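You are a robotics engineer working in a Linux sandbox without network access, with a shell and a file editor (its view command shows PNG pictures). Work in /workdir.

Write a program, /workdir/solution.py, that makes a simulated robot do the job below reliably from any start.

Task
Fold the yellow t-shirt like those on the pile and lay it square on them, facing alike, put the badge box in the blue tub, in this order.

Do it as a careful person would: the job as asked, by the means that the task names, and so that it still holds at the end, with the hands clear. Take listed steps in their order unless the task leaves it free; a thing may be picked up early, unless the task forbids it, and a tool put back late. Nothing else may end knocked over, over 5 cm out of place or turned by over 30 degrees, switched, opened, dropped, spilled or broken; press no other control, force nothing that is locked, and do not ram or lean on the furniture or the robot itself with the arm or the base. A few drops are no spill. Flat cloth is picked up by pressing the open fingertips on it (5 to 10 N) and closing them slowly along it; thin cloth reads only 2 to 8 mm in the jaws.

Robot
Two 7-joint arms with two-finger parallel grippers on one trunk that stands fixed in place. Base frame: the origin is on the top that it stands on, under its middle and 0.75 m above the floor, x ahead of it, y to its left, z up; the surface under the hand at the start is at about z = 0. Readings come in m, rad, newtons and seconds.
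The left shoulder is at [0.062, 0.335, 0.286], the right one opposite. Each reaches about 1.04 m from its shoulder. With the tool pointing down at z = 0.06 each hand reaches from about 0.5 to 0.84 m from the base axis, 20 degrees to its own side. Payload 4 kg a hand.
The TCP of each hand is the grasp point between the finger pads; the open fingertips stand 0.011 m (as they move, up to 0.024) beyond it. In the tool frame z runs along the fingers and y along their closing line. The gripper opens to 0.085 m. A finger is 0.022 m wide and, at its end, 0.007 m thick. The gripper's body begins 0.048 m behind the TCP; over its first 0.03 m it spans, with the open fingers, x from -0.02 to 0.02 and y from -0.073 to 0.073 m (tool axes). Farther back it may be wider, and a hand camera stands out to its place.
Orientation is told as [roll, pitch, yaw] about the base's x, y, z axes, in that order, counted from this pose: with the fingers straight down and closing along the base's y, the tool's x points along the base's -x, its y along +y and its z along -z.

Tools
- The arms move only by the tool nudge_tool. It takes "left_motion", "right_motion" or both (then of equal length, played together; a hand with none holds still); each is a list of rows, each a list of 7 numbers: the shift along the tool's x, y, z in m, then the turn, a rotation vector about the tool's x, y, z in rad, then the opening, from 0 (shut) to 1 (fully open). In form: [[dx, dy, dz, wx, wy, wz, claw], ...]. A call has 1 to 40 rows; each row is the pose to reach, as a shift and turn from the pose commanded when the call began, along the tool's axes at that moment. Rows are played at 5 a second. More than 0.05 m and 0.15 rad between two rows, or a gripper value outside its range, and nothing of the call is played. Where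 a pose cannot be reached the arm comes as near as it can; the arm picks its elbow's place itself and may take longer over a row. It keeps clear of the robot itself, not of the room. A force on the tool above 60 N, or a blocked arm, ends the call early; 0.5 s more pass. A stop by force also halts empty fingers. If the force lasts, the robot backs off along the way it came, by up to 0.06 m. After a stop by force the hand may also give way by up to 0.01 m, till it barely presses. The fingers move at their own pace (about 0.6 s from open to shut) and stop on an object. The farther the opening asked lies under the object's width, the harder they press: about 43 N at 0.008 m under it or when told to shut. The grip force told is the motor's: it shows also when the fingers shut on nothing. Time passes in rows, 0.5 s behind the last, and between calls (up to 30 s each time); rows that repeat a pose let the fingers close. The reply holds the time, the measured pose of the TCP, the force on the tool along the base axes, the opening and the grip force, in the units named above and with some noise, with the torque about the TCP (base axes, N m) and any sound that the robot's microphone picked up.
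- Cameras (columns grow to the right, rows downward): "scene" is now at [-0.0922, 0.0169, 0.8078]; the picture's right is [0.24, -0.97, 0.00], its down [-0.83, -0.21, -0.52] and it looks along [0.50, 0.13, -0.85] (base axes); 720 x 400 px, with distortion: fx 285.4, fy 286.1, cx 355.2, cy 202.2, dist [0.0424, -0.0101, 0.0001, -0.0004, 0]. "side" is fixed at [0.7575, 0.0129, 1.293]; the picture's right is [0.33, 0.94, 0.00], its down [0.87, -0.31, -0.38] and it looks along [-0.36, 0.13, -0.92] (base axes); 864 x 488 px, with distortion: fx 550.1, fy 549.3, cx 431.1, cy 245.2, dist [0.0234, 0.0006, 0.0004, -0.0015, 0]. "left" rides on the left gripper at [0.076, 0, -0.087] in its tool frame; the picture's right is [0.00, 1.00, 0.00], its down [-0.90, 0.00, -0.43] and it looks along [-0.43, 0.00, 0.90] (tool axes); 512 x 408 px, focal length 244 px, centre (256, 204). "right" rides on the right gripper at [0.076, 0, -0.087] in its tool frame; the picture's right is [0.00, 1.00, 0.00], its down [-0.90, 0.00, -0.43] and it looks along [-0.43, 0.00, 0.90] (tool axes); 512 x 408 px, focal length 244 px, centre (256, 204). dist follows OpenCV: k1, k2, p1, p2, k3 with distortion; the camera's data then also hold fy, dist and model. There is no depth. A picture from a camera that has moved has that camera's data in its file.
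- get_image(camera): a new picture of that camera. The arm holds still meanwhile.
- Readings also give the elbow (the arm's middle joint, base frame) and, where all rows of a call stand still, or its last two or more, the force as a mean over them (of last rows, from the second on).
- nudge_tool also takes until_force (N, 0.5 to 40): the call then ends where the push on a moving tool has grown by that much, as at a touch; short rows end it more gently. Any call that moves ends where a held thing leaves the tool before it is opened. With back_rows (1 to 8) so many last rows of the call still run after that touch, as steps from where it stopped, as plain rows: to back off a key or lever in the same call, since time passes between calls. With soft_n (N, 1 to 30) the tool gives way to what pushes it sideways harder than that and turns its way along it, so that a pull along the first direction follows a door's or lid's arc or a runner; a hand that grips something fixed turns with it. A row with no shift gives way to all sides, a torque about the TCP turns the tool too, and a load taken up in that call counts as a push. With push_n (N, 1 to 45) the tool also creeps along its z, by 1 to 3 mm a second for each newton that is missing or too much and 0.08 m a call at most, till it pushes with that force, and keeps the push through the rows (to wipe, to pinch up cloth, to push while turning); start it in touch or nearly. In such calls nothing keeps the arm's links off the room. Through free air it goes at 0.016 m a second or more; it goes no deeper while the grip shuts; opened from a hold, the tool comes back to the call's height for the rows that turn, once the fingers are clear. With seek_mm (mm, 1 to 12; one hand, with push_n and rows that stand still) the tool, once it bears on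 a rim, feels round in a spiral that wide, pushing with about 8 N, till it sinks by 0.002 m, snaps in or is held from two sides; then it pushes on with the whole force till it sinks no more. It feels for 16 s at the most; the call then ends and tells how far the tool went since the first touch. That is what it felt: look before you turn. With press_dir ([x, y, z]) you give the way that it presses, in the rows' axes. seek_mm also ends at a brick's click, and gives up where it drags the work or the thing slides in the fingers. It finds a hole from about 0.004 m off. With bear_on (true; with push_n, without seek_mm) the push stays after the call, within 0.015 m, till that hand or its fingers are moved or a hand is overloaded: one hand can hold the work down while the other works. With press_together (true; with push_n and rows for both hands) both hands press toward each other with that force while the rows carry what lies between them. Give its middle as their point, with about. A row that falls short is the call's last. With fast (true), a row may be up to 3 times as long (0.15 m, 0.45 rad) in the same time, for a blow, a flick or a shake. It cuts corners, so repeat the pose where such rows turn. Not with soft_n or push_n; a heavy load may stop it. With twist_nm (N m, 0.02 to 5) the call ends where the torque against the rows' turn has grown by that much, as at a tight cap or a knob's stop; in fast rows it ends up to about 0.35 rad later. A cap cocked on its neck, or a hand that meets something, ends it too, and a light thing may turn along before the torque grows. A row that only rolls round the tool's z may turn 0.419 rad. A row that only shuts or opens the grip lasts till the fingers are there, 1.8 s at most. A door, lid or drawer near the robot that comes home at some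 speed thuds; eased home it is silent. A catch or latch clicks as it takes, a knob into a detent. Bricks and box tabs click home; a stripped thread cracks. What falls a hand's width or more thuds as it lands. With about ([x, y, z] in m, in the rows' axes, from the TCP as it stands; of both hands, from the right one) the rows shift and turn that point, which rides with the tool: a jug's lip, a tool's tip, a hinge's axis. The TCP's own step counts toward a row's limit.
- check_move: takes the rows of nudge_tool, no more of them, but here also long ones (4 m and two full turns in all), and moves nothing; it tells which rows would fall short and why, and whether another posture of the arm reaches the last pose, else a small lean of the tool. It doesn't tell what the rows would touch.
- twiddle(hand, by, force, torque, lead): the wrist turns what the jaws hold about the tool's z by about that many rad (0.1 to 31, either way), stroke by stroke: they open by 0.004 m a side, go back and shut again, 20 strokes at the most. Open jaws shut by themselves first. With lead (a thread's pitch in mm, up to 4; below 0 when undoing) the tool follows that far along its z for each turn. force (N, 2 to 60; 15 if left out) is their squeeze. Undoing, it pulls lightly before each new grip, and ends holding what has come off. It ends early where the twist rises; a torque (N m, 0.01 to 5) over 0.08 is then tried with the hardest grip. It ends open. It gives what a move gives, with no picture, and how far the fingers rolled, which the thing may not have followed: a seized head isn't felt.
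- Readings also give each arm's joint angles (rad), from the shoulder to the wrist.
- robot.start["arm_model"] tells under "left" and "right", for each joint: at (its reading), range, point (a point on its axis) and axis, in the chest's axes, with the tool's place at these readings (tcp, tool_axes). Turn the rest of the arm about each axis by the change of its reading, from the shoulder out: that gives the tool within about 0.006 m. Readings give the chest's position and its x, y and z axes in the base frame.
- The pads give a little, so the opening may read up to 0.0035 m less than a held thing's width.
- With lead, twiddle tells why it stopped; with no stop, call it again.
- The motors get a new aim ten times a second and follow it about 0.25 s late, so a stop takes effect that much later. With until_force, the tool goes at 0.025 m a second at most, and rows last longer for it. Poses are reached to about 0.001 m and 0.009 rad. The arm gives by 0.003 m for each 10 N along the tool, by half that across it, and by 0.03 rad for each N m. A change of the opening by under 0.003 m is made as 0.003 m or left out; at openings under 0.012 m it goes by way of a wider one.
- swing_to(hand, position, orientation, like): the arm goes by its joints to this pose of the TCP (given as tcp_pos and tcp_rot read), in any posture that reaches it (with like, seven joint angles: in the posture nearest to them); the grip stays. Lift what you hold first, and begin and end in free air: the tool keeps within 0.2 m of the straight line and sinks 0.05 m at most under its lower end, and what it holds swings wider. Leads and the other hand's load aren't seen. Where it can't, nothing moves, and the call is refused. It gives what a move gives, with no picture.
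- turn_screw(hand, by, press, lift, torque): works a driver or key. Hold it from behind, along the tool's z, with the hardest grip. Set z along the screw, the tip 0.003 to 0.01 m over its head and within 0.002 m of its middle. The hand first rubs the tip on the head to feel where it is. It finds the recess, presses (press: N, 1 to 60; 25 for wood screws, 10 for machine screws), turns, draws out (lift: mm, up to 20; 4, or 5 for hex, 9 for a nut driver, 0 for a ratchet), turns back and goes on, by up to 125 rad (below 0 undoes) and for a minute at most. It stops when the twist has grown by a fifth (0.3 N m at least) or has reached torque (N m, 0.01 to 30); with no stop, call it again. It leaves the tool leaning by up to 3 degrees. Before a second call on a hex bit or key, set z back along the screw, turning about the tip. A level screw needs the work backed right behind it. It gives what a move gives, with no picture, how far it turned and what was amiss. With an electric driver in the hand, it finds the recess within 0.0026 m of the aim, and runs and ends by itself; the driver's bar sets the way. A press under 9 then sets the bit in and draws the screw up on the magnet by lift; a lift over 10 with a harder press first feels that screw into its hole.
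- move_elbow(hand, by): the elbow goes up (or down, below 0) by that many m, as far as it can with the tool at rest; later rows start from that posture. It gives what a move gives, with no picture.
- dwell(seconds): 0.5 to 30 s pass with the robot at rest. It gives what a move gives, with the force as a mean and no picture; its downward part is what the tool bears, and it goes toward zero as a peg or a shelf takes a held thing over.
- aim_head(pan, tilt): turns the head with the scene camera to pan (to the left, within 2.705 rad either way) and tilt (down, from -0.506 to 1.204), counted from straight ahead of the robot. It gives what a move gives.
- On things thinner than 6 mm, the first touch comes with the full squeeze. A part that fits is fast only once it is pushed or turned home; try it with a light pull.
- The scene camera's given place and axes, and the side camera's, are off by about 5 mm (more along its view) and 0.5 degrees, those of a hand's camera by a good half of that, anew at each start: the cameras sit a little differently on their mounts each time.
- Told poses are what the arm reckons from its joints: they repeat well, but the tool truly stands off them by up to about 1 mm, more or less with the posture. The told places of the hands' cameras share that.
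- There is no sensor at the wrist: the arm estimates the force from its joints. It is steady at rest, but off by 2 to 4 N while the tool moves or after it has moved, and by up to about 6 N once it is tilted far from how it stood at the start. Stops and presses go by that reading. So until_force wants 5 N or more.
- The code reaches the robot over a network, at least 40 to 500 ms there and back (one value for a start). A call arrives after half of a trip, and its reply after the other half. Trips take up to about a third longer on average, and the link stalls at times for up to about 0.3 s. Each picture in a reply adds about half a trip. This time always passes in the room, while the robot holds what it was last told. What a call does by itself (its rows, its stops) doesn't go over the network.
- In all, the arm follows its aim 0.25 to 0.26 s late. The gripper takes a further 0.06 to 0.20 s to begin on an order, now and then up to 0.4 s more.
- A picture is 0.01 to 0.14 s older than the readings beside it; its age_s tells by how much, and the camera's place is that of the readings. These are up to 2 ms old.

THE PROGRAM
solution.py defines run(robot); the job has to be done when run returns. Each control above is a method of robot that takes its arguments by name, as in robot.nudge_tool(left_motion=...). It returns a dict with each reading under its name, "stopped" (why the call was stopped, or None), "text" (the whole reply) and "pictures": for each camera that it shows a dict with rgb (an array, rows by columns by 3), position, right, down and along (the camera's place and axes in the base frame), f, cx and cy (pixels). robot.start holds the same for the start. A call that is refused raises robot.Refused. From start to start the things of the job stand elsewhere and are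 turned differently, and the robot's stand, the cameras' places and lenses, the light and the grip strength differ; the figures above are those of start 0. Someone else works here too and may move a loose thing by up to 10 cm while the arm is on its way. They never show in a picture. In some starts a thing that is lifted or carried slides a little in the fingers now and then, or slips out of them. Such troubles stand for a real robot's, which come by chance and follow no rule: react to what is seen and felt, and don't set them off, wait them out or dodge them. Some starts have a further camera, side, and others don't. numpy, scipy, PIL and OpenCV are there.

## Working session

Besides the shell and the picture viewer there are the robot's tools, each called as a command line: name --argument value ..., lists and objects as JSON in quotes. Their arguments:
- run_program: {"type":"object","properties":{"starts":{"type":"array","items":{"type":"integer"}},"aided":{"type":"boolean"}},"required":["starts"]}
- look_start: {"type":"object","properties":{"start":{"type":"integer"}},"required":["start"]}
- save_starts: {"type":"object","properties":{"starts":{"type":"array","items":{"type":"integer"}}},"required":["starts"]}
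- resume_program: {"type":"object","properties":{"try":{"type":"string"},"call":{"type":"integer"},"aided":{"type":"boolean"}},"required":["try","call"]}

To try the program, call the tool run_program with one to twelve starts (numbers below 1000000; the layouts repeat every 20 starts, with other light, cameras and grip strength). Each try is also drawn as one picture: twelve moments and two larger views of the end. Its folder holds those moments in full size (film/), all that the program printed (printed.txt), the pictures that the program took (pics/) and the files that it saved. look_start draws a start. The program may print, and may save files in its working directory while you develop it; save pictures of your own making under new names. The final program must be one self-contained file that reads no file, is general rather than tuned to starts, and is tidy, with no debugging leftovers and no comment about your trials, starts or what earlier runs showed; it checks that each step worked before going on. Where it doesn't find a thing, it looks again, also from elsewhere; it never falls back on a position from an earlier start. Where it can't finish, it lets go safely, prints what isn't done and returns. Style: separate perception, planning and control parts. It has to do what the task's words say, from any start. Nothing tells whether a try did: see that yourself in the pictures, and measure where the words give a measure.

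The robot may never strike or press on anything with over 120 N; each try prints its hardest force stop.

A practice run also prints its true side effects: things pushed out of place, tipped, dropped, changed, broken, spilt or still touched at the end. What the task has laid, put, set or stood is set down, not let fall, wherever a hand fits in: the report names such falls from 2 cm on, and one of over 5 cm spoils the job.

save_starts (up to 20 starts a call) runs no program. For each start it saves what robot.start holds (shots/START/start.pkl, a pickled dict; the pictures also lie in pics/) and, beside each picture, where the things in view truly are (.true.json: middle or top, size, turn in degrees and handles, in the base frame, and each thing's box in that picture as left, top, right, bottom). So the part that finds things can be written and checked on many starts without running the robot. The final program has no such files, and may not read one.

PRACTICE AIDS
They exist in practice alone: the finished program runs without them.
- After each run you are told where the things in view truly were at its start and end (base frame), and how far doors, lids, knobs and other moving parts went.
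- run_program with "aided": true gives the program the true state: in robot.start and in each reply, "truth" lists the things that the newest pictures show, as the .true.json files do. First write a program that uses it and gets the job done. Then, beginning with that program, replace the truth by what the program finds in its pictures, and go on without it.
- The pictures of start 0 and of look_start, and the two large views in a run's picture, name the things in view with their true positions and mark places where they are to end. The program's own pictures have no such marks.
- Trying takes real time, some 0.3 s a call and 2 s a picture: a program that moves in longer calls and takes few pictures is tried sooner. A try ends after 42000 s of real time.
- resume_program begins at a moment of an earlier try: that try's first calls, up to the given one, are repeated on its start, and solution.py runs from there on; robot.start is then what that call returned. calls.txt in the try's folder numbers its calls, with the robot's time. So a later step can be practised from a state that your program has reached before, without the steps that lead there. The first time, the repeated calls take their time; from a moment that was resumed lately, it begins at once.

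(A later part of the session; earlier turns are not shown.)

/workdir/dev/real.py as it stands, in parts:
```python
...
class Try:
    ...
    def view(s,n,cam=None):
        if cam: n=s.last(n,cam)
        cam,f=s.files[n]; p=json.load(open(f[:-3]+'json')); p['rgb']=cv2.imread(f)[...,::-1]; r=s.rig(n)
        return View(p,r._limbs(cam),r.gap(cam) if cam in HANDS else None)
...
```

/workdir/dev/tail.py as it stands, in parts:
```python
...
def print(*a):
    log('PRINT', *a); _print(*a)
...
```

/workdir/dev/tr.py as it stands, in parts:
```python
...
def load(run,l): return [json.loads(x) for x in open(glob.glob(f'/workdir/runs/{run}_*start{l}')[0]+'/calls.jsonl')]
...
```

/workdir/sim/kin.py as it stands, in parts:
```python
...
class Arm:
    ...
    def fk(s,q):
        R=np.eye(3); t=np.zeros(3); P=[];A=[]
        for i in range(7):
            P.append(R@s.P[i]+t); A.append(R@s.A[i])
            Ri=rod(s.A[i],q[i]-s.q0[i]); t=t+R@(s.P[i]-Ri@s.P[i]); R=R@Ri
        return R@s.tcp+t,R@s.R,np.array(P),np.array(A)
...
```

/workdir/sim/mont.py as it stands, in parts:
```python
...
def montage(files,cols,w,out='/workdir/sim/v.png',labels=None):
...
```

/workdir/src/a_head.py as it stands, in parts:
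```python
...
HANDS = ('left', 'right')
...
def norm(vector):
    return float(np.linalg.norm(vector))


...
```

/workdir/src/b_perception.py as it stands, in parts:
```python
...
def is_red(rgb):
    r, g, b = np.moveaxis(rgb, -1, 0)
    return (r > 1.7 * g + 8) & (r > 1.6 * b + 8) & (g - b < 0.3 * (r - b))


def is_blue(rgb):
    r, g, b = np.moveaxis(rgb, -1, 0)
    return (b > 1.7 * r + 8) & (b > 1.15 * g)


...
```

```bash
cd /workdir; tail -30 runs/007_start1/log.txt | cut -c1-250; grep -n 'TROUBLE\|REFUSED\|STOP\|TEXT' runs/007_start*/log.txt | cut -c1-420
```

```text
        l [0.372 0.555 0.012] F[ 0.4 -1.1  0.8] w=0.0851 g=0.2 q[-0.2  0.8  0.6  2.1 -0.8  0.6 -0.2]
   [71] nudge_tool 7 {'fast': True} t=160.8 dt=2.3 real=9 02:32 
        l [0.373 0.527 0.194] F[-1.1 -0.8  0.9] w=0.0851 g=0.1 q[ 0.2  0.4  1.   2.  -0.4  1.  -0.6]
> [71] find_pile
   [72] nudge_tool 4 {'fast': True} t=162.6 dt=1.8 real=6 02:32 
        l [0.372 0.372 0.424] F[ 0.5 -0.7  0.1] w=0.0851 g=0.0 q[ 0.8 -0.   0.9  1.5  0.   1.7 -1.5]
   [73] get_image  {'camera': 'left'} t=162.6 dt=0.0 real=1 02:32 
< [73] t=162.6 find_pile B([0.374 0.368] 1 [0.365 0.288 0.045])
   [74] nudge_tool 6 {'fast': True} t=165.3 dt=2.7 real=6 02:32 
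        l [0.372 0.557 0.093] F[ 0.8 -1.2 -0.1] w=0.0851 g=0.1 q[-0.   0.6  0.8  2.  -0.6  0.8 -0.3]
   [75] nudge_tool 16 {'until_force': 8} t=169.2 dt=3.9 real=10 02:32 
        l [0.373 0.557 0.013] F[ 0.6 -1.5 -0.4] w=0.0851 g=0.1 q[-0.2  0.8  0.7  2.1 -0.9  0.6 -0.1]
   [76] nudge_tool 7 {'fast': True} t=171.4 dt=2.2 real=7 02:33 
        l [0.373 0.527 0.193] F[-0.1 -1.  -0.3] w=0.0851 g=0.1 q[ 0.2  0.4  1.1  2.  -0.4  1.  -0.5]
< [76] t=171.4 slide_board TROUBLE the board does not slide
Traceback (most recent call last):
  File "solution.py", line 1433, in run
    try: dev_run(PX)
         ~~~~~~~^^^^
  File "solution.py", line 1463, in dev_run
    desk.shirt_end = pl.origin[1] + .39; desk.slide_board(max(PILE_NEAR, desk.shirt_end + BOARD[1] / 2)); desk.shirt_end = TABLE[0, 1]
                                         ~~~~~~~~~~~~~~~~^^^^^^^^^^^^^^^^^^^^^^^^^^^^^^^^^^^^^^^^^^^^^^^
  File "solution.py", line 1408, in w
    try: r = fn(*a, **k)
             ~~^^^^^^^^^
  File "solution.py", line 962, in slide_board
    raise Trouble('the board does not slide')
<run_path>.Trouble: the board does not slide

END 171.4 Fri Jan  1 02:33:01 2027
runs/007_start0/log.txt:36:   [17] nudge_tool 14 {'until_force': 6} t=37.1 dt=2.7 real=16 02:20 STOP stopped in row 10 (left hand): the force on the tool changed by as much as was asked; the commanded pose now lies on the row's line, as far along as t
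runs/007_start0/log.txt:118:        TEXT left hand out of reach, approached as far as the arm can: row 23 (row 23: the arm would meet the other arm; short by 0.02 m and 0.035 rad)
runs/007_start0/log.txt:119:< [46] t=104.2 fold_in_half TROUBLE the hands did not get to their place with the shirt
runs/007_start0/log.txt:120:DRY TROUBLE the hands did not get to their place with the shirt
runs/007_start0/log.txt:179:        TEXT right hand out of reach, approached as far as the arm can: row 31 (row 31: the arm would meet the other arm; short by 0.005 m and 0.017 rad)
runs/007_start0/log.txt:259:   [100] nudge_tool 13 {'until_force': 6} t=243.6 dt=3.4 real=14 02:41 STOP stopped in row 13 (left hand): the force on the tool changed by as much as was asked; the commanded pose now lies on the row's line, as far along as t
runs/007_start0/log.txt:276:< [109] t=253.8 find_tub TROUBLE the blue tub is not to be seen
runs/007_start0/log.txt:277:< [109] t=253.8 put_box_in_tub TROUBLE the blue tub is not to be seen
runs/007_start1/log.txt:36:   [17] nudge_tool 14 {'until_force': 6} t=35.4 dt=2.5 real=12 02:20 STOP stopped in row 9 (left hand): the force on the tool changed by as much as was asked; the commanded pose now lies on the row's line, as far along as th
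runs/007_start1/log.txt:76:   [33] nudge_tool 4 {'push_n': 8.0} t=64.5 dt=1.9 real=8 02:25 STOP stopped in row 3 (left hand): the held thing left the tool; the commanded pose is now the measured one
runs/007_start1/log.txt:189:< [76] t=171.4 slide_board TROUBLE the board does not slide
runs/007_start2/log.txt:36:   [17] nudge_tool 14 {'until_force': 6} t=37.3 dt=2.8 real=18 02:21 STOP stopped in row 10 (left hand): the force on the tool changed by as much as was asked; the commanded pose now lies on the row's line, as far along as t
runs/007_start2/log.txt:170:        TEXT right hand out of reach, approached as far as the arm can: row 31 (row 31: the arm would meet the other arm; short by 0.008 m and 0.035 rad)
runs/007_start2/log.txt:171:< [64] t=150.2 lay_on_pile TROUBLE the hands did not get to their place with the shirt
runs/007_start2/log.txt:172:DRY TROUBLE the hands did not get to their place with the shirt
runs/007_start2/log.txt:243:   [93] nudge_tool 13 {'until_force': 6} t=217.8 dt=3.3 real=18 02:39 STOP stopped in row 13 (left hand): the force on the tool changed by as much as was asked; the commanded pose now lies on the row's line, as far along as t
```

```bash
cd /workdir; for l in 0 1 2; do echo LANE $l; awk '/> \[[0-9]+\] spread/,/slide_board$/' runs/007_start$l/log.txt | grep -v 'get_image\|^> ' | cut -c1-190 | head -70; awk '/> \[[0-9]+\] lay_on_pile/,/find_print/' runs/007_start$l/log.txt | cut -c1-190; done
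```

```text
LANE 0
   [32] nudge_tool 12 {'fast': True} t=65.4 dt=5.3 real=12 02:25 
        l [0.572 0.157 0.026] F[-0.8 -1.3  0.3] w=0.0451 g=0.1 q[ 0.2  0.9 -0.3  1.5  0.3  0.8 -1.4]
        r [ 0.275 -0.151  0.026] F[-1.1 -2.2  1.5] w=0.0451 g=0.2 q[ 0.4  0.6 -0.4  2.3  0.6  0.4 -0.5]
   [33] nudge_tool 4 {'push_n': 8.0} t=67.8 dt=2.4 real=9 02:25 
        l [0.573 0.158 0.024] F[-3.6  0.3  8.2] w=0.0 g=31.8 q[ 0.2  0.9 -0.3  1.5  0.3  0.8 -1.4]
        r [ 0.275 -0.15   0.024] F[-3.  -0.2  9.8] w=0.0 g=34.5 q[ 0.4  0.6 -0.3  2.3  0.6  0.3 -0.5]
< [33] t=67.8 pinch None
   [34] nudge_tool 23 {'fast': True} t=73.3 dt=5.5 real=29 02:26 
        l [0.759 0.334 0.62 ] F[-2.   1.6  0.8] w=0.0 g=31.2 q[-0.1  0.5 -0.2  0.6  0.1  1.2 -1.6]
        r [ 0.763 -0.101  0.618] F[-0.9 -0.8  1.1] w=0.0 g=34.5 q[ 0.1  0.6 -0.8  0.6  0.7  1.1  1.1]
   [36] nudge_tool 16 {'fast': True} t=79.0 dt=5.7 real=28 02:26 
        l [0.261 0.334 0.03 ] F[-0.3 -1.9 -0.1] w=0.0 g=31.5 q[-0.1  0.6 -0.1  2.3  0.2  0.5 -1.7]
        r [ 0.252 -0.09   0.034] F[-1.1 -2.2  1.4] w=0.0 g=34.7 q[ 0.5  0.6 -0.5  2.3  0.8  0.4 -0.2]
   [37] nudge_tool 5  t=82.0 dt=3.0 real=12 02:26 
        l [0.262 0.333 0.139] F[-2.8 -2.  -0.6] w=0.0348 g=0.0 q[-0.2  0.3 -0.2  2.2  0.1  0.9 -1.6]
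        r [ 0.252 -0.091  0.144] F[ 0.8 -0.8  1.6] w=0.0348 g=0.0 q[ 0.2  0.4 -0.9  2.2  0.4  0.8  0.2]
< [37] t=82.0 release None
< [37] t=82.0 spread None
   [38] nudge_tool 12 {'fast': True} t=86.0 dt=4.0 real=19 02:27 
        l [0.429 0.339 0.444] F[-0.4 -0.6 -1.2] w=0.0847 g=0.1 q[-0.2  0.1 -0.2  1.3  0.   1.7 -1.6]
        r [ 0.431 -0.101  0.444] F[ 0.2 -1.6  1.8] w=0.0847 g=0.0 q[ 1.   0.3  0.7  1.1 -0.2  1.8 -1.9]
< [41] t=86.0 survey 
   [42] nudge_tool 6 {'fast': True} t=89.9 dt=3.9 real=12 02:27 
        l [0.42  0.55  0.444] F[ 0.1 -3.1  0.2] w=0.0847 g=0.0 q[-1.   0.3 -0.7  1.1  0.2  1.8 -0.2]
        r [0.399 0.098 0.424] F[-0.3 -0.6  1.1] w=0.0847 g=0.1 q[ 1.   0.6  0.3  0.7 -0.2  1.8 -0.8]
  find_print 0.8426 None area 0.016
   [44] nudge_tool 15 {'fast': True} t=95.3 dt=5.4 real=21 02:27 
        l [0.534 0.336 0.025] F[-1.3 -1.3 -0.4] w=0.0456 g=0.1 q[-0.5  1.  -0.9  1.7  1.   0.9  0.8]
        r [ 0.534 -0.098  0.024] F[-0.8 -1.2  0.8] w=0.0444 g=0.1 q[ 0.8  0.9  0.5  1.6 -0.6  0.8 -1.6]
   [45] nudge_tool 4 {'push_n': 8.0} t=98.2 dt=2.9 real=17 02:28 
        l [0.535 0.336 0.024] F[-1.  -1.3  6.3] w=0.0 g=34.6 q[-0.5  1.  -0.9  1.7  1.   0.9  0.8]
        r [ 0.534 -0.097  0.024] F[-1.1 -3.1  7.9] w=0.0 g=35.1 q[ 0.8  0.9  0.5  1.6 -0.6  0.8 -1.6]
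< [45] t=98.2 pinch None
   [46] nudge_tool 25 {'fast': True} t=104.2 dt=6.0 real=35 02:28 
        l [ 0.258 -0.178  0.432] F[0.8 0.8 0.3] w=0.0 g=34.6 q[ 0.9  0.4 -0.5  1.1  0.2  1.4 -1.3]
        r [ 0.69  -0.207  0.434] F[-1.2 -2.1  1.8] w=0.0 g=34.2 q[ 0.3  0.6  0.4  0.6 -0.3  1.6 -0.1]
        TEXT left hand out of reach, approached as far as the arm can: row 23 (row 23: the arm would meet the other arm; short by 0.02 m and 0.035 rad)
< [46] t=104.2 fold_in_half TROUBLE the hands did not get to their place with the shirt
DRY TROUBLE the hands did not get to their place with the shirt
   [47] nudge_tool 7 {'fast': True} t=107.5 dt=3.3 real=11 02:29 
        l [0.429 0.34  0.445] F[ 0.3 -1.8  0.1] w=0.0852 g=0.1 q[ 0.1  0.1  0.2  1.3 -0.   1.7 -1.5]
        r [ 0.43  -0.1    0.444] F[-0.2 -1.5  2.7] w=0.0852 g=0.0 q[ 1.2  0.5  1.3  1.1 -0.5  1.9 -1.7]
   [48] swing_to   t=113.4 dt=5.9 real=16 02:29 
        r [ 0.43  -0.101  0.444] F[-0.3 -1.1  1.2] w=0.0852 g=0.1 q[ 0.6  0.3  0.   1.  -0.   1.8  0. ]
   [49] nudge_tool 8 {'fast': True} t=116.4 dt=3.0 real=9 02:29 
        r [ 0.43  -0.1    0.444] F[-0.6 -1.7 -0.6] w=0.0852 g=0.0 q[ 0.9  0.3  0.5  1.1 -0.2  1.8 -2. ]
< [52] t=116.4 survey 
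   [53] nudge_tool 12 {'fast': True} t=121.8 dt=5.4 real=11 02:29 
        l [0.418 0.55  0.445] F[-0.2 -1.7 -1.6] w=0.0852 g=0.1 q[-0.4  0.3  0.3  1.1 -0.1  1.8  0.1]
        r [0.471 0.019 0.424] F[-0.8 -1.9  2.2] w=0.0852 g=0.2 q[ 0.6  0.6 -0.3  0.7  0.2  1.8  0.7]
  find_print 0.8042 None area 0.034
> [66] lay_on_pile
> [66] pinch
   [67] nudge_tool 10 {'fast': True} t=154.6 dt=3.4 real=9 02:31 
        l [0.646 0.122 0.026] F[-0.3 -1.8 -0.3] w=0.0451 g=0.0 q[ 0.5  1.   0.3  1.1 -0.3  1.  -1.7]
        r [ 0.634 -0.117  0.026] F[-0.2 -0.7  2. ] w=0.0451 g=0.1 q[ 0.2  1.  -0.2  1.2  0.2  1.   1. ]
   [68] nudge_tool 4 {'push_n': 8.0} t=156.8 dt=2.2 real=8 02:31 
        l [0.646 0.121 0.024] F[-2.4 -2.5  7.3] w=0.0 g=30.4 q[ 0.5  1.   0.3  1.1 -0.3  1.  -1.7]
        r [ 0.633 -0.116  0.024] F[-2.4 -1.2  8.8] w=0.0 g=32.8 q[ 0.2  1.  -0.2  1.2  0.2  1.   1. ]
< [68] t=156.8 pinch None
   [69] nudge_tool 32 {'fast': True} t=165.1 dt=8.3 real=42 02:32 
        l [0.512 0.277 0.589] F[-1.2 -2.6  0.1] w=0.0 g=30.7 q[-0.2 -0.4 -0.2  2.2  0.5 -0.3 -0.8]
        r [0.296 0.243 0.609] F[-0.2 -0.9 -0.8] w=0.0 g=32.6 q[ 1.1  0.4 -0.3  0.6  0.2  1.4 -1.2]
        TEXT right hand out of reach, approached as far as the arm can: row 31 (row 31: the arm would meet the other arm; short by 0.005 m and 0.017 rad)
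   [70] nudge_tool 24 {'fast': True} t=175.4 dt=10.3 real=43 02:33 
        l [0.538 0.235 0.079] F[-0.2 -0.9  0.4] w=0.0 g=30.3 q[ 0.2  0.7  0.   1.7 -0.   0.8 -0.2]
        r [0.294 0.217 0.076] F[-0.4 -0.3  2.1] w=0.0 g=32.5 q[ 1.1  0.7 -0.1  1.8  0.3  0.2 -1.4]
> [70] release
   [71] nudge_tool 5  t=178.4 dt=3.0 real=10 02:33 
        l [0.538 0.235 0.189] F[-0.1 -2.8 -0.3] w=0.0348 g=0.0 q[ 0.2  0.5  0.   1.5 -0.   1.1 -0.2]
        r [0.295 0.217 0.186] F[ 0.  -0.8  1.4] w=0.0348 g=0.0 q[ 1.   0.5 -0.2  1.7  0.3  0.5 -1.4]
< [71] t=178.4 release None
< [71] t=178.4 lay_on_pile None
   [72] nudge_tool 7 {'fast': True} t=181.0 dt=2.6 real=7 02:33 
        l [0.378 0.385 0.445] F[ 0.1 -1.2 -1.7] w=0.0852 g=0.0 q[ 0.2  0.   0.4  1.4 -0.   1.7 -1.4]
        r [ 0.417 -0.2    0.373] F[-0.1 -1.6  0.8] w=0.0852 g=0.0 q[ 0.2  0.2 -0.2  1.5  0.   1.5 -0. ]
   [73] get_image  {'camera': 'left'} t=181.0 dt=0.0 real=2 02:33 
  find_print 0.0017 P([0.195 0.349] -88) area 0.093
LANE 1
   [32] nudge_tool 12 {'fast': True} t=62.6 dt=5.0 real=15 02:25 
        l [0.514 0.182 0.024] F[ 1.4 -1.3  0.8] w=0.0455 g=0.0 q[ 0.2  0.8 -0.2  1.7  0.3  0.6 -1.4]
        r [ 0.245 -0.149  0.027] F[-0.7 -0.3 -1.3] w=0.0455 g=0.1 q[ 0.5  0.6 -0.4  2.3  0.6  0.4 -0.5]
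   [33] nudge_tool 4 {'push_n': 8.0} t=64.5 dt=1.9 real=8 02:25 STOP stopped in row 3 (left hand): the held thing left the tool; the commanded pose is now the measured one
        l [0.514 0.183 0.024] F[ 1.6 -0.5  0.4] w=0.0218 g=0.0 q[ 0.2  0.8 -0.2  1.7  0.3  0.6 -1.4]
        r [ 0.244 -0.149  0.025] F[0.  0.1 0.5] w=0.0226 g=0.1 q[ 0.5  0.6 -0.4  2.3  0.6  0.4 -0.5]
< [33] t=64.5 pinch None
   [34] nudge_tool 23 {'fast': True} t=69.9 dt=5.4 real=26 02:26 
        l [0.763 0.335 0.624] F[ 1.  -2.7 -0.6] w=0.0 g=22.5 q[-0.1  0.5 -0.1  0.6  0.1  1.2 -1.6]
        r [ 0.761 -0.101  0.624] F[-1.2 -1.  -0.3] w=0.0 g=22.7 q[ 0.1  0.6 -0.8  0.6  0.7  1.1  1.1]
   [36] nudge_tool 22 {'fast': True} t=75.8 dt=5.9 real=27 02:26 
        l [0.75  0.336 0.033] F[-1.5 -1.1 -0.3] w=0.0 g=22.5 q[-0.   1.2 -0.1  0.7  0.1  1.3 -1.6]
        r [ 0.748 -0.097  0.034] F[ 0.1 -0.2 -0.7] w=0.0 g=23.2 q[ 0.2  1.3 -0.6  0.6  0.6  1.3  1.1]
   [37] nudge_tool 5  t=78.0 dt=2.2 real=8 02:26 
        l [0.75  0.335 0.144] F[ 0.5 -0.9 -1. ] w=0.0348 g=0.0 q[-0.   1.1 -0.1  0.5  0.1  1.5 -1.6]
        r [ 0.748 -0.096  0.144] F[ 1.1  0.1 -2.1] w=0.0348 g=0.0 q[ 0.2  1.2 -0.6  0.4  0.6  1.5  1.1]
< [37] t=78.0 release None
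< [37] t=78.0 spread None
   [38] nudge_tool 13 {'fast': True} t=81.9 dt=3.9 real=15 02:27 
        l [0.43  0.34  0.444] F[-0.4 -0.8 -0.9] w=0.0851 g=0.1 q[-0.1  0.2 -0.1  1.3  0.   1.7 -1.6]
        r [ 0.43  -0.1    0.444] F[0.1 1.1 0.6] w=0.0851 g=0.1 q[ 1.3  0.5  1.5  1.1 -0.6  1.9 -1.6]
   [39] swing_to   t=87.6 dt=5.7 real=25 02:27 
        r [ 0.43  -0.1    0.444] F[-0.9  0.4  0.4] w=0.0851 g=0.0 q[ 0.6  0.3  0.   1.  -0.   1.8  0. ]
   [40] nudge_tool 8 {'fast': True} t=90.3 dt=2.7 real=12 02:27 
        r [ 0.43  -0.1    0.444] F[ 0.3 -0.7 -0.3] w=0.0851 g=0.1 q[ 0.9  0.3  0.5  1.1 -0.2  1.8 -2. ]
< [43] t=90.3 survey 
   [44] nudge_tool 6 {'fast': True} t=94.7 dt=4.4 real=15 02:28 
        l [0.421 0.55  0.444] F[-0.2 -2.5  0.4] w=0.0851 g=0.0 q[-1.   0.4 -0.8  1.1  0.2  1.8 -0.2]
        r [0.527 0.072 0.425] F[-0.6  0.   0.1] w=0.0851 g=0.1 q[ 0.6  0.7 -0.3  0.6  0.2  1.7 -0.8]
  find_print 0.9098 None area 0.010
   [46] nudge_tool 9 {'fast': True} t=98.9 dt=4.2 real=20 02:28 
        l [0.423 0.341 0.025] F[-1.  -1.7  1.4] w=0.0448 g=0.0 q[ 0.1  0.6  0.2  2.1 -0.3  0.4 -1.2]
        r [ 0.43  -0.093  0.026] F[-0.7 -0.3  0.3] w=0.0451 g=0.1 q[ 0.1  0.9 -0.7  1.9  0.8  0.7  0.3]
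   [47] nudge_tool 4 {'push_n': 8.0} t=101.5 dt=2.6 real=13 02:28 
        l [0.423 0.34  0.024] F[-0.1 -1.1  7.7] w=0.0 g=23.5 q[ 0.1  0.6  0.2  2.1 -0.3  0.4 -1.2]
        r [ 0.43  -0.092  0.023] F[-1.5 -1.   7.6] w=0.0 g=23.6 q[ 0.1  0.9 -0.7  1.9  0.8  0.7  0.3]
< [47] t=101.5 pinch None
   [48] nudge_tool 25 {'fast': True} t=108.0 dt=6.5 real=26 02:29 
        l [ 0.683 -0.221  0.429] F[ 1.3 -3.6 -0.2] w=0.0 g=23.4 q[ 0.8  0.8  0.1  0.6 -0.1  0.9 -0.7]
        r [ 0.264 -0.234  0.433] F[ 0.   1.  -0.5] w=0.0 g=23.5 q[-0.1 -0.2 -0.4  1.6 -0.1  1.7 -0.3]
   [49] nudge_tool 14  t=112.3 dt=4.3 real=20 02:29 
        l [0.695 0.14  0.031] F[-0.3 -1.  -0.1] w=0.0 g=23.1 q[ 0.3  1.1  0.1  0.9 -0.1  1.1 -0.3]
        r [0.261 0.133 0.031] F[-0.6  0.2 -1. ] w=0.0 g=23.1 q[ 0.9  0.8 -0.4  1.9  0.7  0.4 -1.8]
   [50] nudge_tool 5  t=114.5 dt=2.2 real=8 02:29 
        l [0.696 0.14  0.141] F[-0.9 -1.3 -1.5] w=0.0348 g=0.0 q[ 0.3  1.   0.1  0.8 -0.1  1.4 -0.3]
        r [0.26  0.132 0.142] F[ 0.1  0.3 -1.5] w=0.0348 g=0.0 q[ 0.8  0.6 -0.6  1.8  0.5  0.7 -1.6]
< [50] t=114.5 release None
< [50] t=114.5 fold_in_half None
   [51] nudge_tool 6 {'fast': True} t=117.3 dt=2.8 real=14 02:29 
        l [0.433 0.342 0.444] F[ 1.1 -1.2 -0.5] w=0.0851 g=0.1 q[ 0.3  0.1  0.4  1.3 -0.1  1.7 -1.5]
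        r [ 0.428 -0.102  0.444] F[ 0.7 -0.9 -1.3] w=0.0851 g=0.0 q[ 0.4  0.3 -0.3  1.   0.1  1.8 -2.2]
< [54] t=117.3 survey 
   [55] nudge_tool 12 {'fast': True} t=123.1 dt=5.8 real=17 02:30 
        l [0.419 0.549 0.445] F[-0.6 -1.4 -0.8] w=0.0851 g=0.1 q[-0.2  0.3  0.5  1.1 -0.1  1.8  0.1]
        r [0.466 0.021 0.424] F[ 0.3 -0.3 -0.1] w=0.0851 g=0.1 q[ 0.4  0.6 -0.9  0.7  0.5  1.8  0.6]
  find_print 0.8271 None area 0.034
LANE 2
   [32] nudge_tool 12 {'fast': True} t=66.6 dt=6.0 real=16 02:25 
        l [0.557 0.137 0.026] F[ 1.5  0.3 -0.4] w=0.0453 g=0.0 q[ 0.2  0.9 -0.3  1.5  0.3  0.8 -1.4]
        r [ 0.256 -0.166  0.027] F[2.4 0.5 0.1] w=0.0453 g=0.1 q[ 0.4  0.6 -0.4  2.3  0.6  0.4 -0.5]
   [33] nudge_tool 4 {'push_n': 8.0} t=68.7 dt=2.1 real=8 02:25 
        l [0.559 0.136 0.024] F[-0.5  1.6 11.8] w=0.0 g=32.7 q[ 0.2  0.9 -0.3  1.5  0.3  0.8 -1.4]
        r [ 0.257 -0.166  0.025] F[ 2.7 -1.8 18.3] w=0.0 g=32.6 q[ 0.4  0.6 -0.4  2.3  0.6  0.4 -0.5]
< [33] t=68.7 pinch None
   [34] nudge_tool 23 {'fast': True} t=74.2 dt=5.5 real=30 02:26 
        l [0.759 0.337 0.617] F[ 0.6  3.2 -2.8] w=0.0 g=32.9 q[-0.1  0.4 -0.2  0.7  0.1  1.2 -1.6]
        r [ 0.764 -0.101  0.614] F[ 0.8  0.2 -0.7] w=0.0 g=33.4 q[ 0.1  0.6 -0.8  0.6  0.7  1.1  1.1]
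   [36] nudge_tool 16 {'fast': True} t=79.3 dt=5.1 real=25 02:26 
        l [0.255 0.336 0.025] F[ 2.7 -0.2  2.2] w=0.0 g=32.8 q[-0.1  0.6 -0.1  2.4  0.2  0.5 -1.7]
        r [ 0.25  -0.092  0.034] F[ 0.3  1.1 -0.9] w=0.0 g=32.8 q[ 0.5  0.6 -0.5  2.3  0.8  0.4 -0.1]
   [37] nudge_tool 5  t=81.7 dt=2.4 real=9 02:26 
        l [0.255 0.336 0.135] F[ 2.6  0.7 -1.1] w=0.0347 g=0.0 q[-0.2  0.3 -0.2  2.3  0.1  0.9 -1.6]
        r [ 0.25  -0.091  0.144] F[ 0.3  0.5 -1.3] w=0.0347 g=0.0 q[ 0.2  0.4 -0.9  2.2  0.4  0.8  0.2]
< [37] t=81.7 release None
< [37] t=81.7 spread None
   [38] nudge_tool 12 {'fast': True} t=85.0 dt=3.3 real=15 02:27 
        l [0.431 0.342 0.444] F[ 1.6  1.2 -0.5] w=0.0851 g=0.1 q[-0.2  0.2 -0.2  1.2  0.   1.7 -1.6]
        r [ 0.43  -0.1    0.444] F[-1.4  1.6 -0.5] w=0.0851 g=0.0 q[ 1.   0.3  0.6  1.1 -0.2  1.8 -2. ]
< [41] t=85.0 survey 
   [42] nudge_tool 6 {'fast': True} t=89.8 dt=4.8 real=20 02:27 
        l [0.42  0.551 0.444] F[ 1.7  1.2 -1.3] w=0.0851 g=0.0 q[-1.   0.4 -0.7  1.1  0.2  1.8 -0.2]
        r [0.407 0.111 0.424] F[ 1.5 -0.7 -1.1] w=0.0851 g=0.0 q[ 0.9  0.6 -0.   0.7  0.   1.8 -0.8]
  find_print 0.9290 None area 0.018
   [44] nudge_tool 12 {'fast': True} t=95.1 dt=5.3 real=19 02:28 
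        l [0.532 0.376 0.025] F[ 2.6  1.3 -0.3] w=0.0449 g=0.1 q[-0.6  1.  -0.9  1.7  0.9  0.9  0.8]
        r [ 0.577 -0.057  0.026] F[0.8 0.5 0.1] w=0.0455 g=0.0 q[ 0.6  1.   0.3  1.3 -0.3  0.9 -1.7]
   [45] nudge_tool 4 {'push_n': 8.0} t=97.2 dt=2.1 real=11 02:28 
        l [0.533 0.375 0.024] F[-1.4  0.4 14.6] w=0.0 g=30.2 q[-0.6  1.  -0.9  1.7  1.   0.9  0.8]
        r [ 0.578 -0.055  0.024] F[-2.8  0.  12.4] w=0.0 g=33.1 q[ 0.6  1.   0.3  1.3 -0.3  0.9 -1.7]
< [45] t=97.2 pinch None
   [46] nudge_tool 25 {'fast': True} t=103.7 dt=6.5 real=38 02:28 
        l [ 0.259 -0.224  0.433] F[ 0.1  3.2 -0.2] w=0.0 g=30.0 q[ 0.9  0.4 -0.5  1.1  0.2  1.3 -1.4]
        r [ 0.687 -0.237  0.432] F[-0.4  0.2 -0.3] w=0.0 g=32.7 q[ 0.2  0.6  0.1  0.7 -0.1  1.6 -0.1]
   [47] nudge_tool 14  t=107.5 dt=3.8 real=18 02:29 
        l [0.265 0.141 0.034] F[1.  0.4 1.6] w=0.0 g=30.4 q[ 0.6  0.6 -0.2  2.3  0.4  0.3 -1.2]
        r [0.691 0.139 0.034] F[-0.1 -0.2 -0.3] w=0.0 g=32.6 q[ 0.7  1.3  0.1  0.6 -0.1  1.  -0.6]
   [48] nudge_tool 5  t=109.8 dt=2.3 real=6 02:29 
        l [0.264 0.14  0.144] F[ 2.6  2.  -1.7] w=0.0347 g=0.0 q[ 0.4  0.3 -0.5  2.2  0.2  0.7 -0.9]
        r [0.691 0.138 0.143] F[ 1.4 -0.7 -1.8] w=0.0347 g=0.1 q[ 0.7  1.2  0.1  0.4 -0.1  1.3 -0.6]
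< [48] t=109.8 release None
< [48] t=109.8 fold_in_half None
   [49] nudge_tool 6 {'fast': True} t=112.5 dt=2.7 real=8 02:29 
        l [0.43  0.34  0.444] F[0.5 0.  0.8] w=0.0851 g=0.1 q[-0.1  0.1 -0.   1.3  0.   1.7 -1.5]
        r [ 0.43  -0.1    0.445] F[-0.1  0.1  0. ] w=0.0851 g=0.1 q[ 0.8  0.3  0.4  1.  -0.1  1.8 -2. ]
< [52] t=112.5 survey 
   [53] nudge_tool 12 {'fast': True} t=118.0 dt=5.5 real=11 02:29 
        l [0.421 0.55  0.444] F[ 1.5 -1.  -0.9] w=0.0851 g=0.0 q[-0.6  0.3 -0.   1.1  0.   1.8 -0. ]
        r [0.466 0.03  0.425] F[ 0.8 -0.9 -1.1] w=0.0851 g=0.2 q[ 0.6  0.6 -0.3  0.7  0.2  1.8  0.8]
  find_print 0.8086 None area 0.030
> [61] lay_on_pile
> [61] pinch
   [62] nudge_tool 10 {'fast': True} t=139.8 dt=3.3 real=8 02:31 
        l [0.633 0.142 0.028] F[0.2 1.2 0. ] w=0.0449 g=0.1 q[ 0.3  1.   0.1  1.2 -0.1  0.9 -1.9]
        r [ 0.635 -0.097  0.026] F[ 1.   0.1 -0.5] w=0.0453 g=0.1 q[ 0.2  1.  -0.3  1.1  0.3  1.   1. ]
   [63] nudge_tool 4 {'push_n': 8.0} t=142.0 dt=2.2 real=7 02:31 
        l [0.633 0.141 0.024] F[-2.6  2.1 10.1] w=0.0 g=32.9 q[ 0.3  1.   0.1  1.2 -0.1  0.9 -1.9]
        r [ 0.637 -0.095  0.024] F[-2.4 -0.5 13.6] w=0.0 g=32.6 q[ 0.3  1.  -0.3  1.1  0.3  1.   1. ]
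< [63] t=142.0 pinch None
   [64] nudge_tool 32 {'fast': True} t=150.2 dt=8.2 real=33 02:31 
        l [0.515 0.286 0.589] F[ 3.4  2.4 -3.8] w=0.0 g=32.9 q[-0.  -0.4 -0.1  2.2  0.3 -0.3 -0.5]
        r [0.299 0.249 0.604] F[-1.3 -0.9 -0.4] w=0.0 g=32.6 q[ 1.   0.4 -0.3  0.6  0.2  1.4 -1.2]
        TEXT right hand out of reach, approached as far as the arm can: row 31 (row 31: the arm would meet the other arm; short by 0.008 m and 0.035 rad)
< [64] t=150.2 lay_on_pile TROUBLE the hands did not get to their place with the shirt
DRY TROUBLE the hands did not get to their place with the shirt
   [65] nudge_tool 7 {'fast': True} t=154.0 dt=3.8 real=11 02:31 
        l [0.381 0.393 0.444] F[1.1 0.  2.2] w=0.0851 g=0.1 q[-0.2  0.   0.   1.4  0.   1.7 -1.4]
        r [ 0.419 -0.199  0.374] F[-1.1 -0.1 -0.3] w=0.0851 g=0.0 q[ 0.3  0.2 -0.   1.5 -0.   1.5 -0. ]
   [66] get_image  {'camera': 'left'} t=154.0 dt=0.0 real=1 02:31 
  find_print 0.0014 P([0.198 0.359] -88) area 0.093
```

View /workdir/runs/007_start0/film.png

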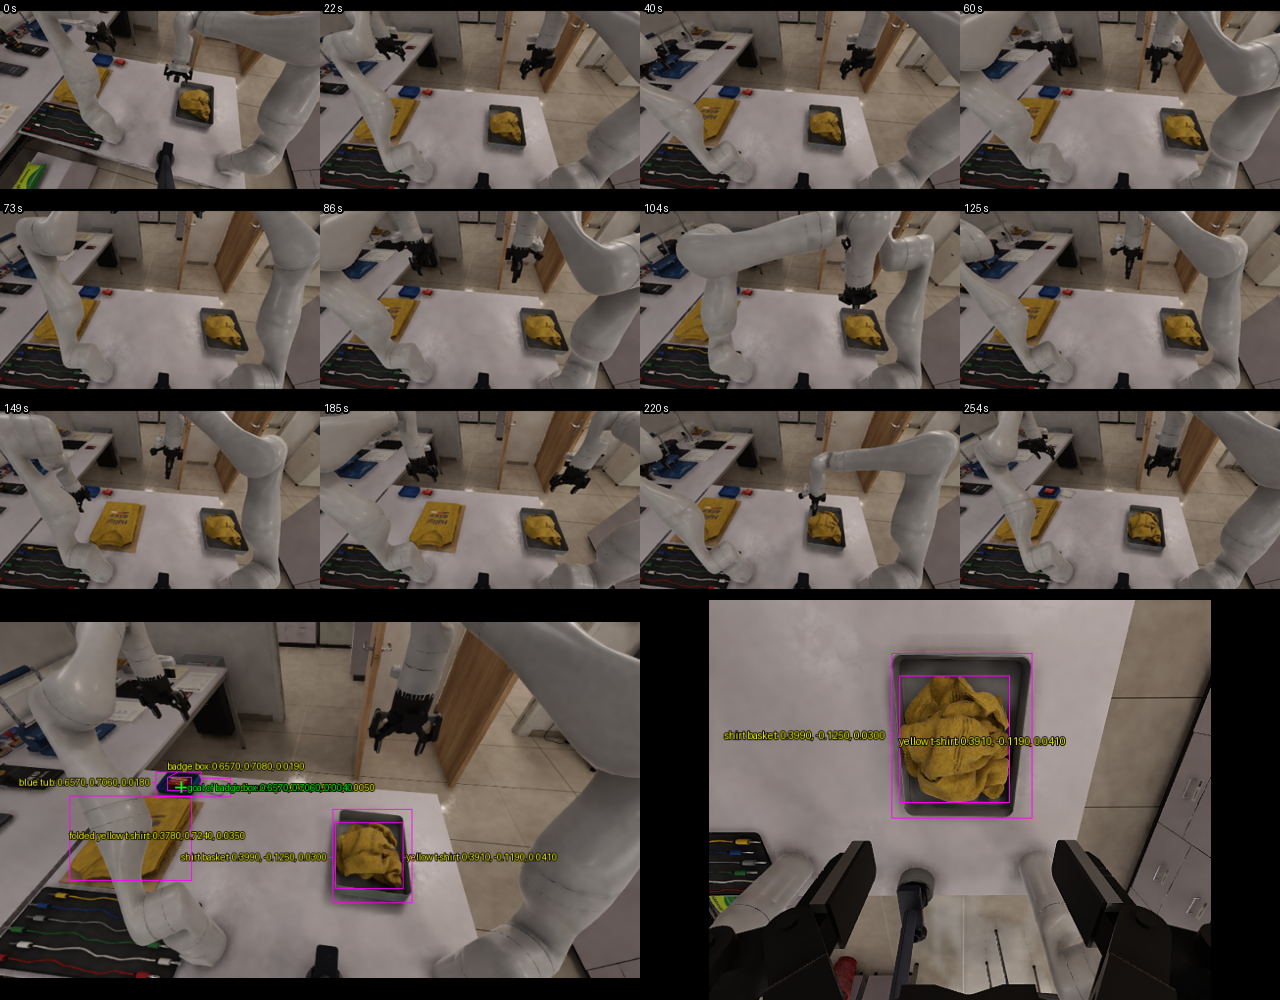

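```bash
cd /workdir/sim; cat kin.py; sed -n 200,260p world.py; cat ../dev/real.py
```

```text
import numpy as np,pickle
from scipy.spatial.transform import Rotation as Rot
def tool(az,el,roll=0.):
    """fingers point to azimuth az, el below level (degrees); roll 0: camera up / outward"""
    a,e=np.radians([az,el])
    z=np.array([np.cos(e)*np.cos(a),np.cos(e)*np.sin(a),-np.sin(e)])
    x=np.array([np.sin(e)*np.cos(a),np.sin(e)*np.sin(a),np.cos(e)])
    return np.stack([x,np.cross(z,x),z],1)@Rot.from_rotvec([0,0,np.radians(roll)]).as_matrix()
def rod(a,t):
    K=np.array([[0,-a[2],a[1]],[a[2],0,-a[0]],[-a[1],a[0],0]]); return np.eye(3)+np.sin(t)*K+(1-np.cos(t))*K@K
class Arm:
    def __init__(s,start,h):
        m=start['arm_model'][h]; c=np.array(start['chest position'])
        s.q0=np.array(m['at']); s.rng=np.array(m['range']); s.P=np.array(m['point'])+c; s.A=np.array(m['axis']); s.A/=np.linalg.norm(s.A,axis=1)[:,None]
        s.tcp=np.array(m['tcp'])+c; s.R=np.array(m['tool_axes']).T
    def fk(s,q):
        R=np.eye(3); t=np.zeros(3); P=[];A=[]
        for i in range(7):
            P.append(R@s.P[i]+t); A.append(R@s.A[i])
            Ri=rod(s.A[i],q[i]-s.q0[i]); t=t+R@(s.P[i]-Ri@s.P[i]); R=R@Ri
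        return R@s.tcp+t,R@s.R,np.array(P),np.array(A)
    def ik(s,p,R,q,it=60):
        q=q.copy()
        for k in range(it):
            x,Q,P,A=s.fk(q); e=np.r_[p-x,0.3*Rot.from_matrix(R@Q.T).as_rotvec()]
            if np.linalg.norm(e)<3e-4 and k>3: break
            J=np.vstack([np.cross(A,x-P).T,0.3*A.T])
            Ji=J.T@np.linalg.inv(J@J.T+1e-4*np.eye(6))
            m=s.rng.mean(1); w=s.rng[:,1]-m
            g=-0.15*((q-m)/w)**7; g[2]-=0.02*q[2]
            d=Ji@e+(np.eye(7)-Ji@J)@g
            d*=min(1,0.2/np.abs(d).max()); q=np.clip(q+d,s.rng[:,0]+.03,s.rng[:,1]-.03)
        return q,np.linalg.norm(e[:3]),np.linalg.norm(e[3:])/0.3
if __name__=='__main__':
    np.set_printoptions(precision=2,suppress=True)
    st=pickle.load(open('../shots/0/start.pkl','rb'))
    for h in('left','right'):
        a=Arm(st,h); print(h,np.linalg.norm(a.P[3]-a.P[1]),np.linalg.norm(a.P[5]-a.P[3]),np.linalg.norm(a.tcp-a.P[5]))
        sh=a.P[1]
        for p,el in [((.4,.1,.02),90),((.15,.15,.02),90),((.2,.35,.02),90),((.2,.45,.02),90),((.72,0,.02),90),((.72,.3,.02),90),((.45,.15,.5),70),((.45,.15,.75),30),((.45,.15,.9),0),((.45,.15,1.),-10),((.45,.15,1.1),-30),((.2,.73,.07),90),((.56,.73,.07),90),((.65,.7,.03),90)]:
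            az=np.degrees(np.arctan2(p[1]-sh[1],p[0]-sh[0]))
            q=np.array([np.radians(az)*(-1 if h=='left' else 1),.5,0,1.5,0,1,0])
            q,e,r=a.ik(np.array(p),tool(az,el),q,150); print(p,el,round(az),q,round(e,3),round(r,3))
            goal={}; T=10
            for h,M in rows.items():
                H=s.h[h]; p,R=base[h]; P=p+R@M[i,:3]+R[:,2]*creep[h]; Q=R@Rot.from_rotvec(M[i,3:6]).as_matrix(); q,e,a=(H.q,0,0) if s.ghost else H.arm.ik(P,Q,H.q,30); x,Y,J,_=H.arm.fk(q)
                if s.ghost: J=J*0+[0,0,3]
                if e>.003 or a>.02: s.warn('SHORT',h,i,P.round(3),round(e,3),q.round(2)); short=True; P,Q=x,Y
                T=max(T,int(abs(q-H.q).max()/(2.6 if fast else 1.3)/DT))
                if until_force: T=max(T,int(np.linalg.norm(P-H.cmd[0])/.025/DT))
                if np.linalg.norm(P-H.cmd[0])<1e-3 and M[i,6]*.085<H.aim_w-.003: T=max(T,int((H.w-M[i,6]*.085)/.0025)+25)
                if push_n: creep[h]+=float(np.clip((push_n-H.F[2])*.0003,-.002,.0032))
                s.qlog.append((s.calls,h,q.copy(),q-H.q)); H.q=q; goal[h]=(H.hist[-1],H.pack(P,Q,J[[1,3,5]])); H.cmd=(P,Q); H.aim_w=M[i,6]*.085
            for k in range(T):
                for h,H in s.h.items(): H.hist=H.hist[-19:]+[goal[h][0]+(goal[h][1]-goal[h][0])*(k+1)/T if h in goal else H.hist[-1]]
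                s.tick()
                if until_force and any(np.linalg.norm(s.h[h].F-F0[h])>until_force for h in rows):
                    stopped='force'
                    for h in rows: H=s.h[h]; H.hist=[H.pack(H.p-[0,0,H.F[2]/3300],H.R,H.J)]*20; H.cmd=(H.hist[0][0].copy(),H.R.copy())
                    break
            if s.out and s.dense and i%s.dense==s.dense-1: s.snap(f'{s.calls}.{i}')
            if stopped or short: break
        s.idle(.5); r=s.reply(stopped); s.idle(.14); s.snap(str(s.calls)); return r
    dense=0; ghost=False; qlog=[]
    def swing_to(s,hand,position,orientation,like=None):
        s.calls+=1; H=s.h[hand]; R=Rot.from_euler('xyz',orientation).as_matrix()@R0; q,e,a=H.arm.ik(np.array(position),R,np.array(like if like is not None else H.q,float),300)
        if e>.003 or a>.02: raise s.Refused('no posture')
        q0=H.q.copy()
        for k in range(1,61): H.q=q0+(q-q0)*k/60; H.reset(); s.tick()
        s.t+=6; return s.reply()
    def dwell(s,seconds): s.calls+=1; s.idle(seconds+.6); return s.reply()
    def aim_head(s,pan,tilt): s.calls+=1; s.head=[pan,tilt]; s.idle(1.4); return s.reply()
    def get_image(s,camera):
        s.calls+=1; s.idle(.06); p=s.picture(camera); s.idle(.14)
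        if s.out: cv2.imwrite(f'{s.out}/{s.calls:03d}_{camera}.png',p['rgb'][...,::-1]); json.dump({k:np.array(v).tolist() for k,v in p.items() if k!='rgb'},open(f'{s.out}/{s.calls:03d}_{camera}.json','w'))
        return {'stopped':None,'text':'','pictures':{camera:p}}
    def parts(s,arms=True):
        L=[RD.cloth_part()]
        for k,T in s.th.items():
            for b in(T.walls() if k in('basket','tub') else[(T.c,Rz(T.yaw),T.s)]): L.append((*RD.box(*b),T.mat,None))
        T=s.th["pile"]; q=np.array([[-1,-1],[1,-1],[1,1],[-1,1]])*T.s[:2]
        L.append((T.c+np.c_[q*[1,-1],np.full(4,T.s[2]+2e-4)]@Rz(T.yaw).T,np.tile([0,0,1.],(4,1)),np.array([[0,1,2],[0,2,3]]),1 if T.mat==12 else 9,q+[0,.186])); L.append((*RD.box(np.array([.07,.6,.002]),np.eye(3),(.1,.2,.002)),11,None))
        for H in s.h.values():
            A,B,R=H.caps()
            for i in range(12 if arms else 8):
                if i!=7: L.append((*RD.capsule(A[i],B[i],R[i]),4 if i<7 else 3,None))
        return L
    def picture(s,cam):
        b=s.base['pictures'][cam]
        if cam=='scene':
            a,t=s.head; al=Rz(a)@[np.cos(t),0,-np.sin(t)]; rt=Rz(a)@[0,-1,0]; dn=np.cross(al,rt); o=np.array([-.16,0,.875])+.0935*al-.025*dn
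        else:
            H=s.h[cam]; o=H.p+H.R@[.076,0,-.087]; rt=H.R[:,1]; al=H.R@[-.4305,0,.9026]; dn=np.cross(al,rt)
        p=dict(position=o,right=rt,down=dn,along=al,f=b['f'],cx=b['cx'],cy=b['cy'],age_s=.05); d,E=s.err[cam]
        p['rgb']=RD.render({**p,'position':o+d,'right':E@rt,'down':E@dn,'along':E@al},b['rgb'].shape[1::-1],s.parts(),s.rng); return p
    def view(s,top=False,size=(480,360)):
        cam=RD.lookat(np.array([.39,.26,2.5]),(.4,.26,0),size[0]*1.8,size) if top else RD.lookat(np.array([1.75,-.35,1.05]),(.4,.25,.3),size[0]*1.05,size)
        return RD.render(cam,size,s.parts(not top))[...,::-1].copy()
    def snap(s,label):
        if s.out: im=np.vstack([s.view(),s.view(True)[30:330]]); cv2.putText(im,f'{s.n}: {label} t={s.t:.0f}',(4,16),0,.6,(0,255,0),2); cv2.imwrite(f'{s.out}/f{s.calls:03d}_{int(s.t*10):05d}.jpg',im)
    def save(s,f):
        d={k:v for k,v in s.__dict__.items() if k not in('out','verbose')}; pickle.dump((d,C.POS.copy(),C.DV.copy()),open(f,'wb'))
    def load(s,f):
        d,C.POS[:],C.DV[:]=pickle.load(open(f,'rb')); s.__dict__.update(d); s.start={**s.start,**s.reply()}
"""offline access to real tries: views with limbs, states"""
import json,glob,re,os,sys,numpy as np,cv2
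sys.path.insert(0,'/workdir/sim'); import mont
np.set_printoptions(precision=3,suppress=True,linewidth=220)
for _f in sorted(glob.glob('/workdir/src/?_*.py')): exec(compile(open(_f).read(),_f,'exec'))
class Try:
    def __init__(s,run,lane):
        s.dir=glob.glob(f'/workdir/runs/{run}_*start{lane}')[0]; s.lane=lane
        s.calls=[d for d in map(json.loads,open(s.dir+'/calls.jsonl')) if 'r' in d]; s.log=open(s.dir+'/log.txt').read().split('\n')
        s.files={}
        for cam in('scene','left','right','side'):
            fs=[f for f in sorted(glob.glob(f'{s.dir}/pics/*_{cam}.png')) if not os.path.basename(f).startswith('000_')]
            for d,f in zip([d for d in s.calls if d['name']=='get_image' and d['kw']['camera']==cam],fs): s.files[d['n']]=(cam,f)
    def state(s,n): return [d['r'] for d in s.calls if d['n']<=n and 'left_tcp_pos' in d['r']][-1]
    def truth(s,n,name='yellow t-shirt'): return [t for d in s.calls if d['n']<=n for t in d['r'].get('truth') or [] if t['name']==name][-1]
    def marks(s,key): return [int(re.search(r'\[(\d+)\]',l)[1]) for l in s.log if re.search(key,l) and re.search(r'\[(\d+)\]',l)]
    def rig(s,n):
        r=Rig.__new__(Rig); r.state=s.state(n); return r
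    def tip(s,n,h): return s.rig(n)._measured(h)[0]
    def last(s,n,cam): return max(k for k,(c,f) in s.files.items() if k<=n and c==cam)
    def view(s,n,cam=None):
        if cam: n=s.last(n,cam)
        cam,f=s.files[n]; p=json.load(open(f[:-3]+'json')); p['rgb']=cv2.imread(f)[...,::-1]; r=s.rig(n)
        return View(p,r._limbs(cam),r.gap(cam) if cam in HANDS else None)
    def pile(s,n=999):
        l=[l for l in s.log if re.search(r'< .*find_pile B',l) and int(re.search(r'\[(\d+)\]',l)[1])<=n][-1]; v=[float(x) for x in re.findall(r'-?\d+\.?\d*',l.split('B(')[1])]
        return Block(v[0],v[1],v[2],v[3:6])
```

```bash
cd /workdir; python dev/pick.py 007@0 4 420 'set_box|find_tub#2:left' 2>&1 | tail -3; ls runs/007_start0/pics | tail -8; ls runs/007_start0/film
```

```text
131_left.json
131_left.png
133_left.json
133_left.png
135_left.json
135_left.png
137_left.json
137_left.png
00_0s.png
01_22s.png
02_40s.png
03_60s.png
04_73s.png
05_86s.png
06_104s.png
07_125s.png
08_149s.png
09_185s.png
10_220s.png
11_254s.png
```

```bash
cd /workdir/sim; cat > cl.py <<'E'
import sys; sys.path.insert(0,'/workdir/dev')
from real import *
from kin import Arm
import pickle
st=pickle.load(open('/workdir/shots/0/start.pkl','rb')); ARM={h:Arm(st,h) for h in HANDS}
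def segdist(a,b,c,d):
    u,v,m=b-a,d-c,a-c; uu,vv,x,y,z=u@u+1e-9,v@v+1e-9,u@v,u@m,v@m
    s=np.clip((x*z-y*vv)/(uu*vv-x*x+1e-12),0,1); t=np.clip((x*s+z)/vv,0,1); s=np.clip((x*t-y)/uu,0,1)
    return np.linalg.norm(m+u*s-v*t)
def caps(h,q):
    p,R,P,_=ARM[h].fk(np.array(q)); T=lambda *v:p+R@np.array(v,float)
    return {'fing':(T(0,0,.015),T(0,0,-.05),.02),'palm':(T(0,0,-.06),T(0,0,-.15),.042),'cam':(T(.07,-.035,-.105),T(.07,.035,-.105),.02),'tool':(T(0,0,-.16),P[5],.045),'fore':(P[5],P[3],.048),'upper':(P[3],P[1],.05),'base':(P[1],P[1]*[1,1,0],.05)}
def clear(ql,qr):
    A,B=caps('left',ql),caps('right',qr)
    return sorted((round(segdist(*a[:2],*b[:2])-a[2]-b[2],3),i,j) for i,a in A.items() for j,b in B.items())
if __name__=='__main__':
  for run,l in [('007',0),('007',1),('007',2)]+[('006',k) for k in range(12)]:
    t=Try(run,l)
    for d in t.calls:
        r=d['r']
        if d['name']=='nudge_tool':
            c=clear(r['left_joint angles'],r['right_joint angles'])
            if c[0][0]<.075 or 'meet' in r['text']: print(run,l,d['n'],[(float(a),b,c_) for a,b,c_ in c[:2]],'MEET' if 'meet' in r['text'] else '')
E
python cl.py
```

```text
007 0 46 [(0.031, 'cam', 'upper'), (0.034, 'palm', 'upper')] MEET
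007 0 69 [(-0.016, 'tool', 'fing'), (0.015, 'palm', 'fing')] MEET
007 2 46 [(0.022, 'palm', 'upper'), (0.032, 'cam', 'upper')] 
007 2 64 [(-0.016, 'tool', 'fing'), (0.014, 'palm', 'fing')] MEET
006 3 71 [(0.072, 'cam', 'cam'), (0.117, 'cam', 'palm')] 
006 3 72 [(0.071, 'cam', 'cam'), (0.115, 'cam', 'palm')] 
```

```bash
cd /workdir; cat > dev/q7.py <<'E'
from real import *
t=Try('007',0); ims=[]
for n in (90,103,105,107,109):
    v=t.view(n,'left'); ims.append(np.uint8(v.rgb[...,::-1])); m=np.uint8(is_blue(v.rgb))*255; ims.append(np.dstack([m,m,np.uint8(is_red(v.rgb))*255]))
mont.montage(ims,4,400,labels=['']*10)
E
cd dev; python q7.py
```

```text
(no output)
```

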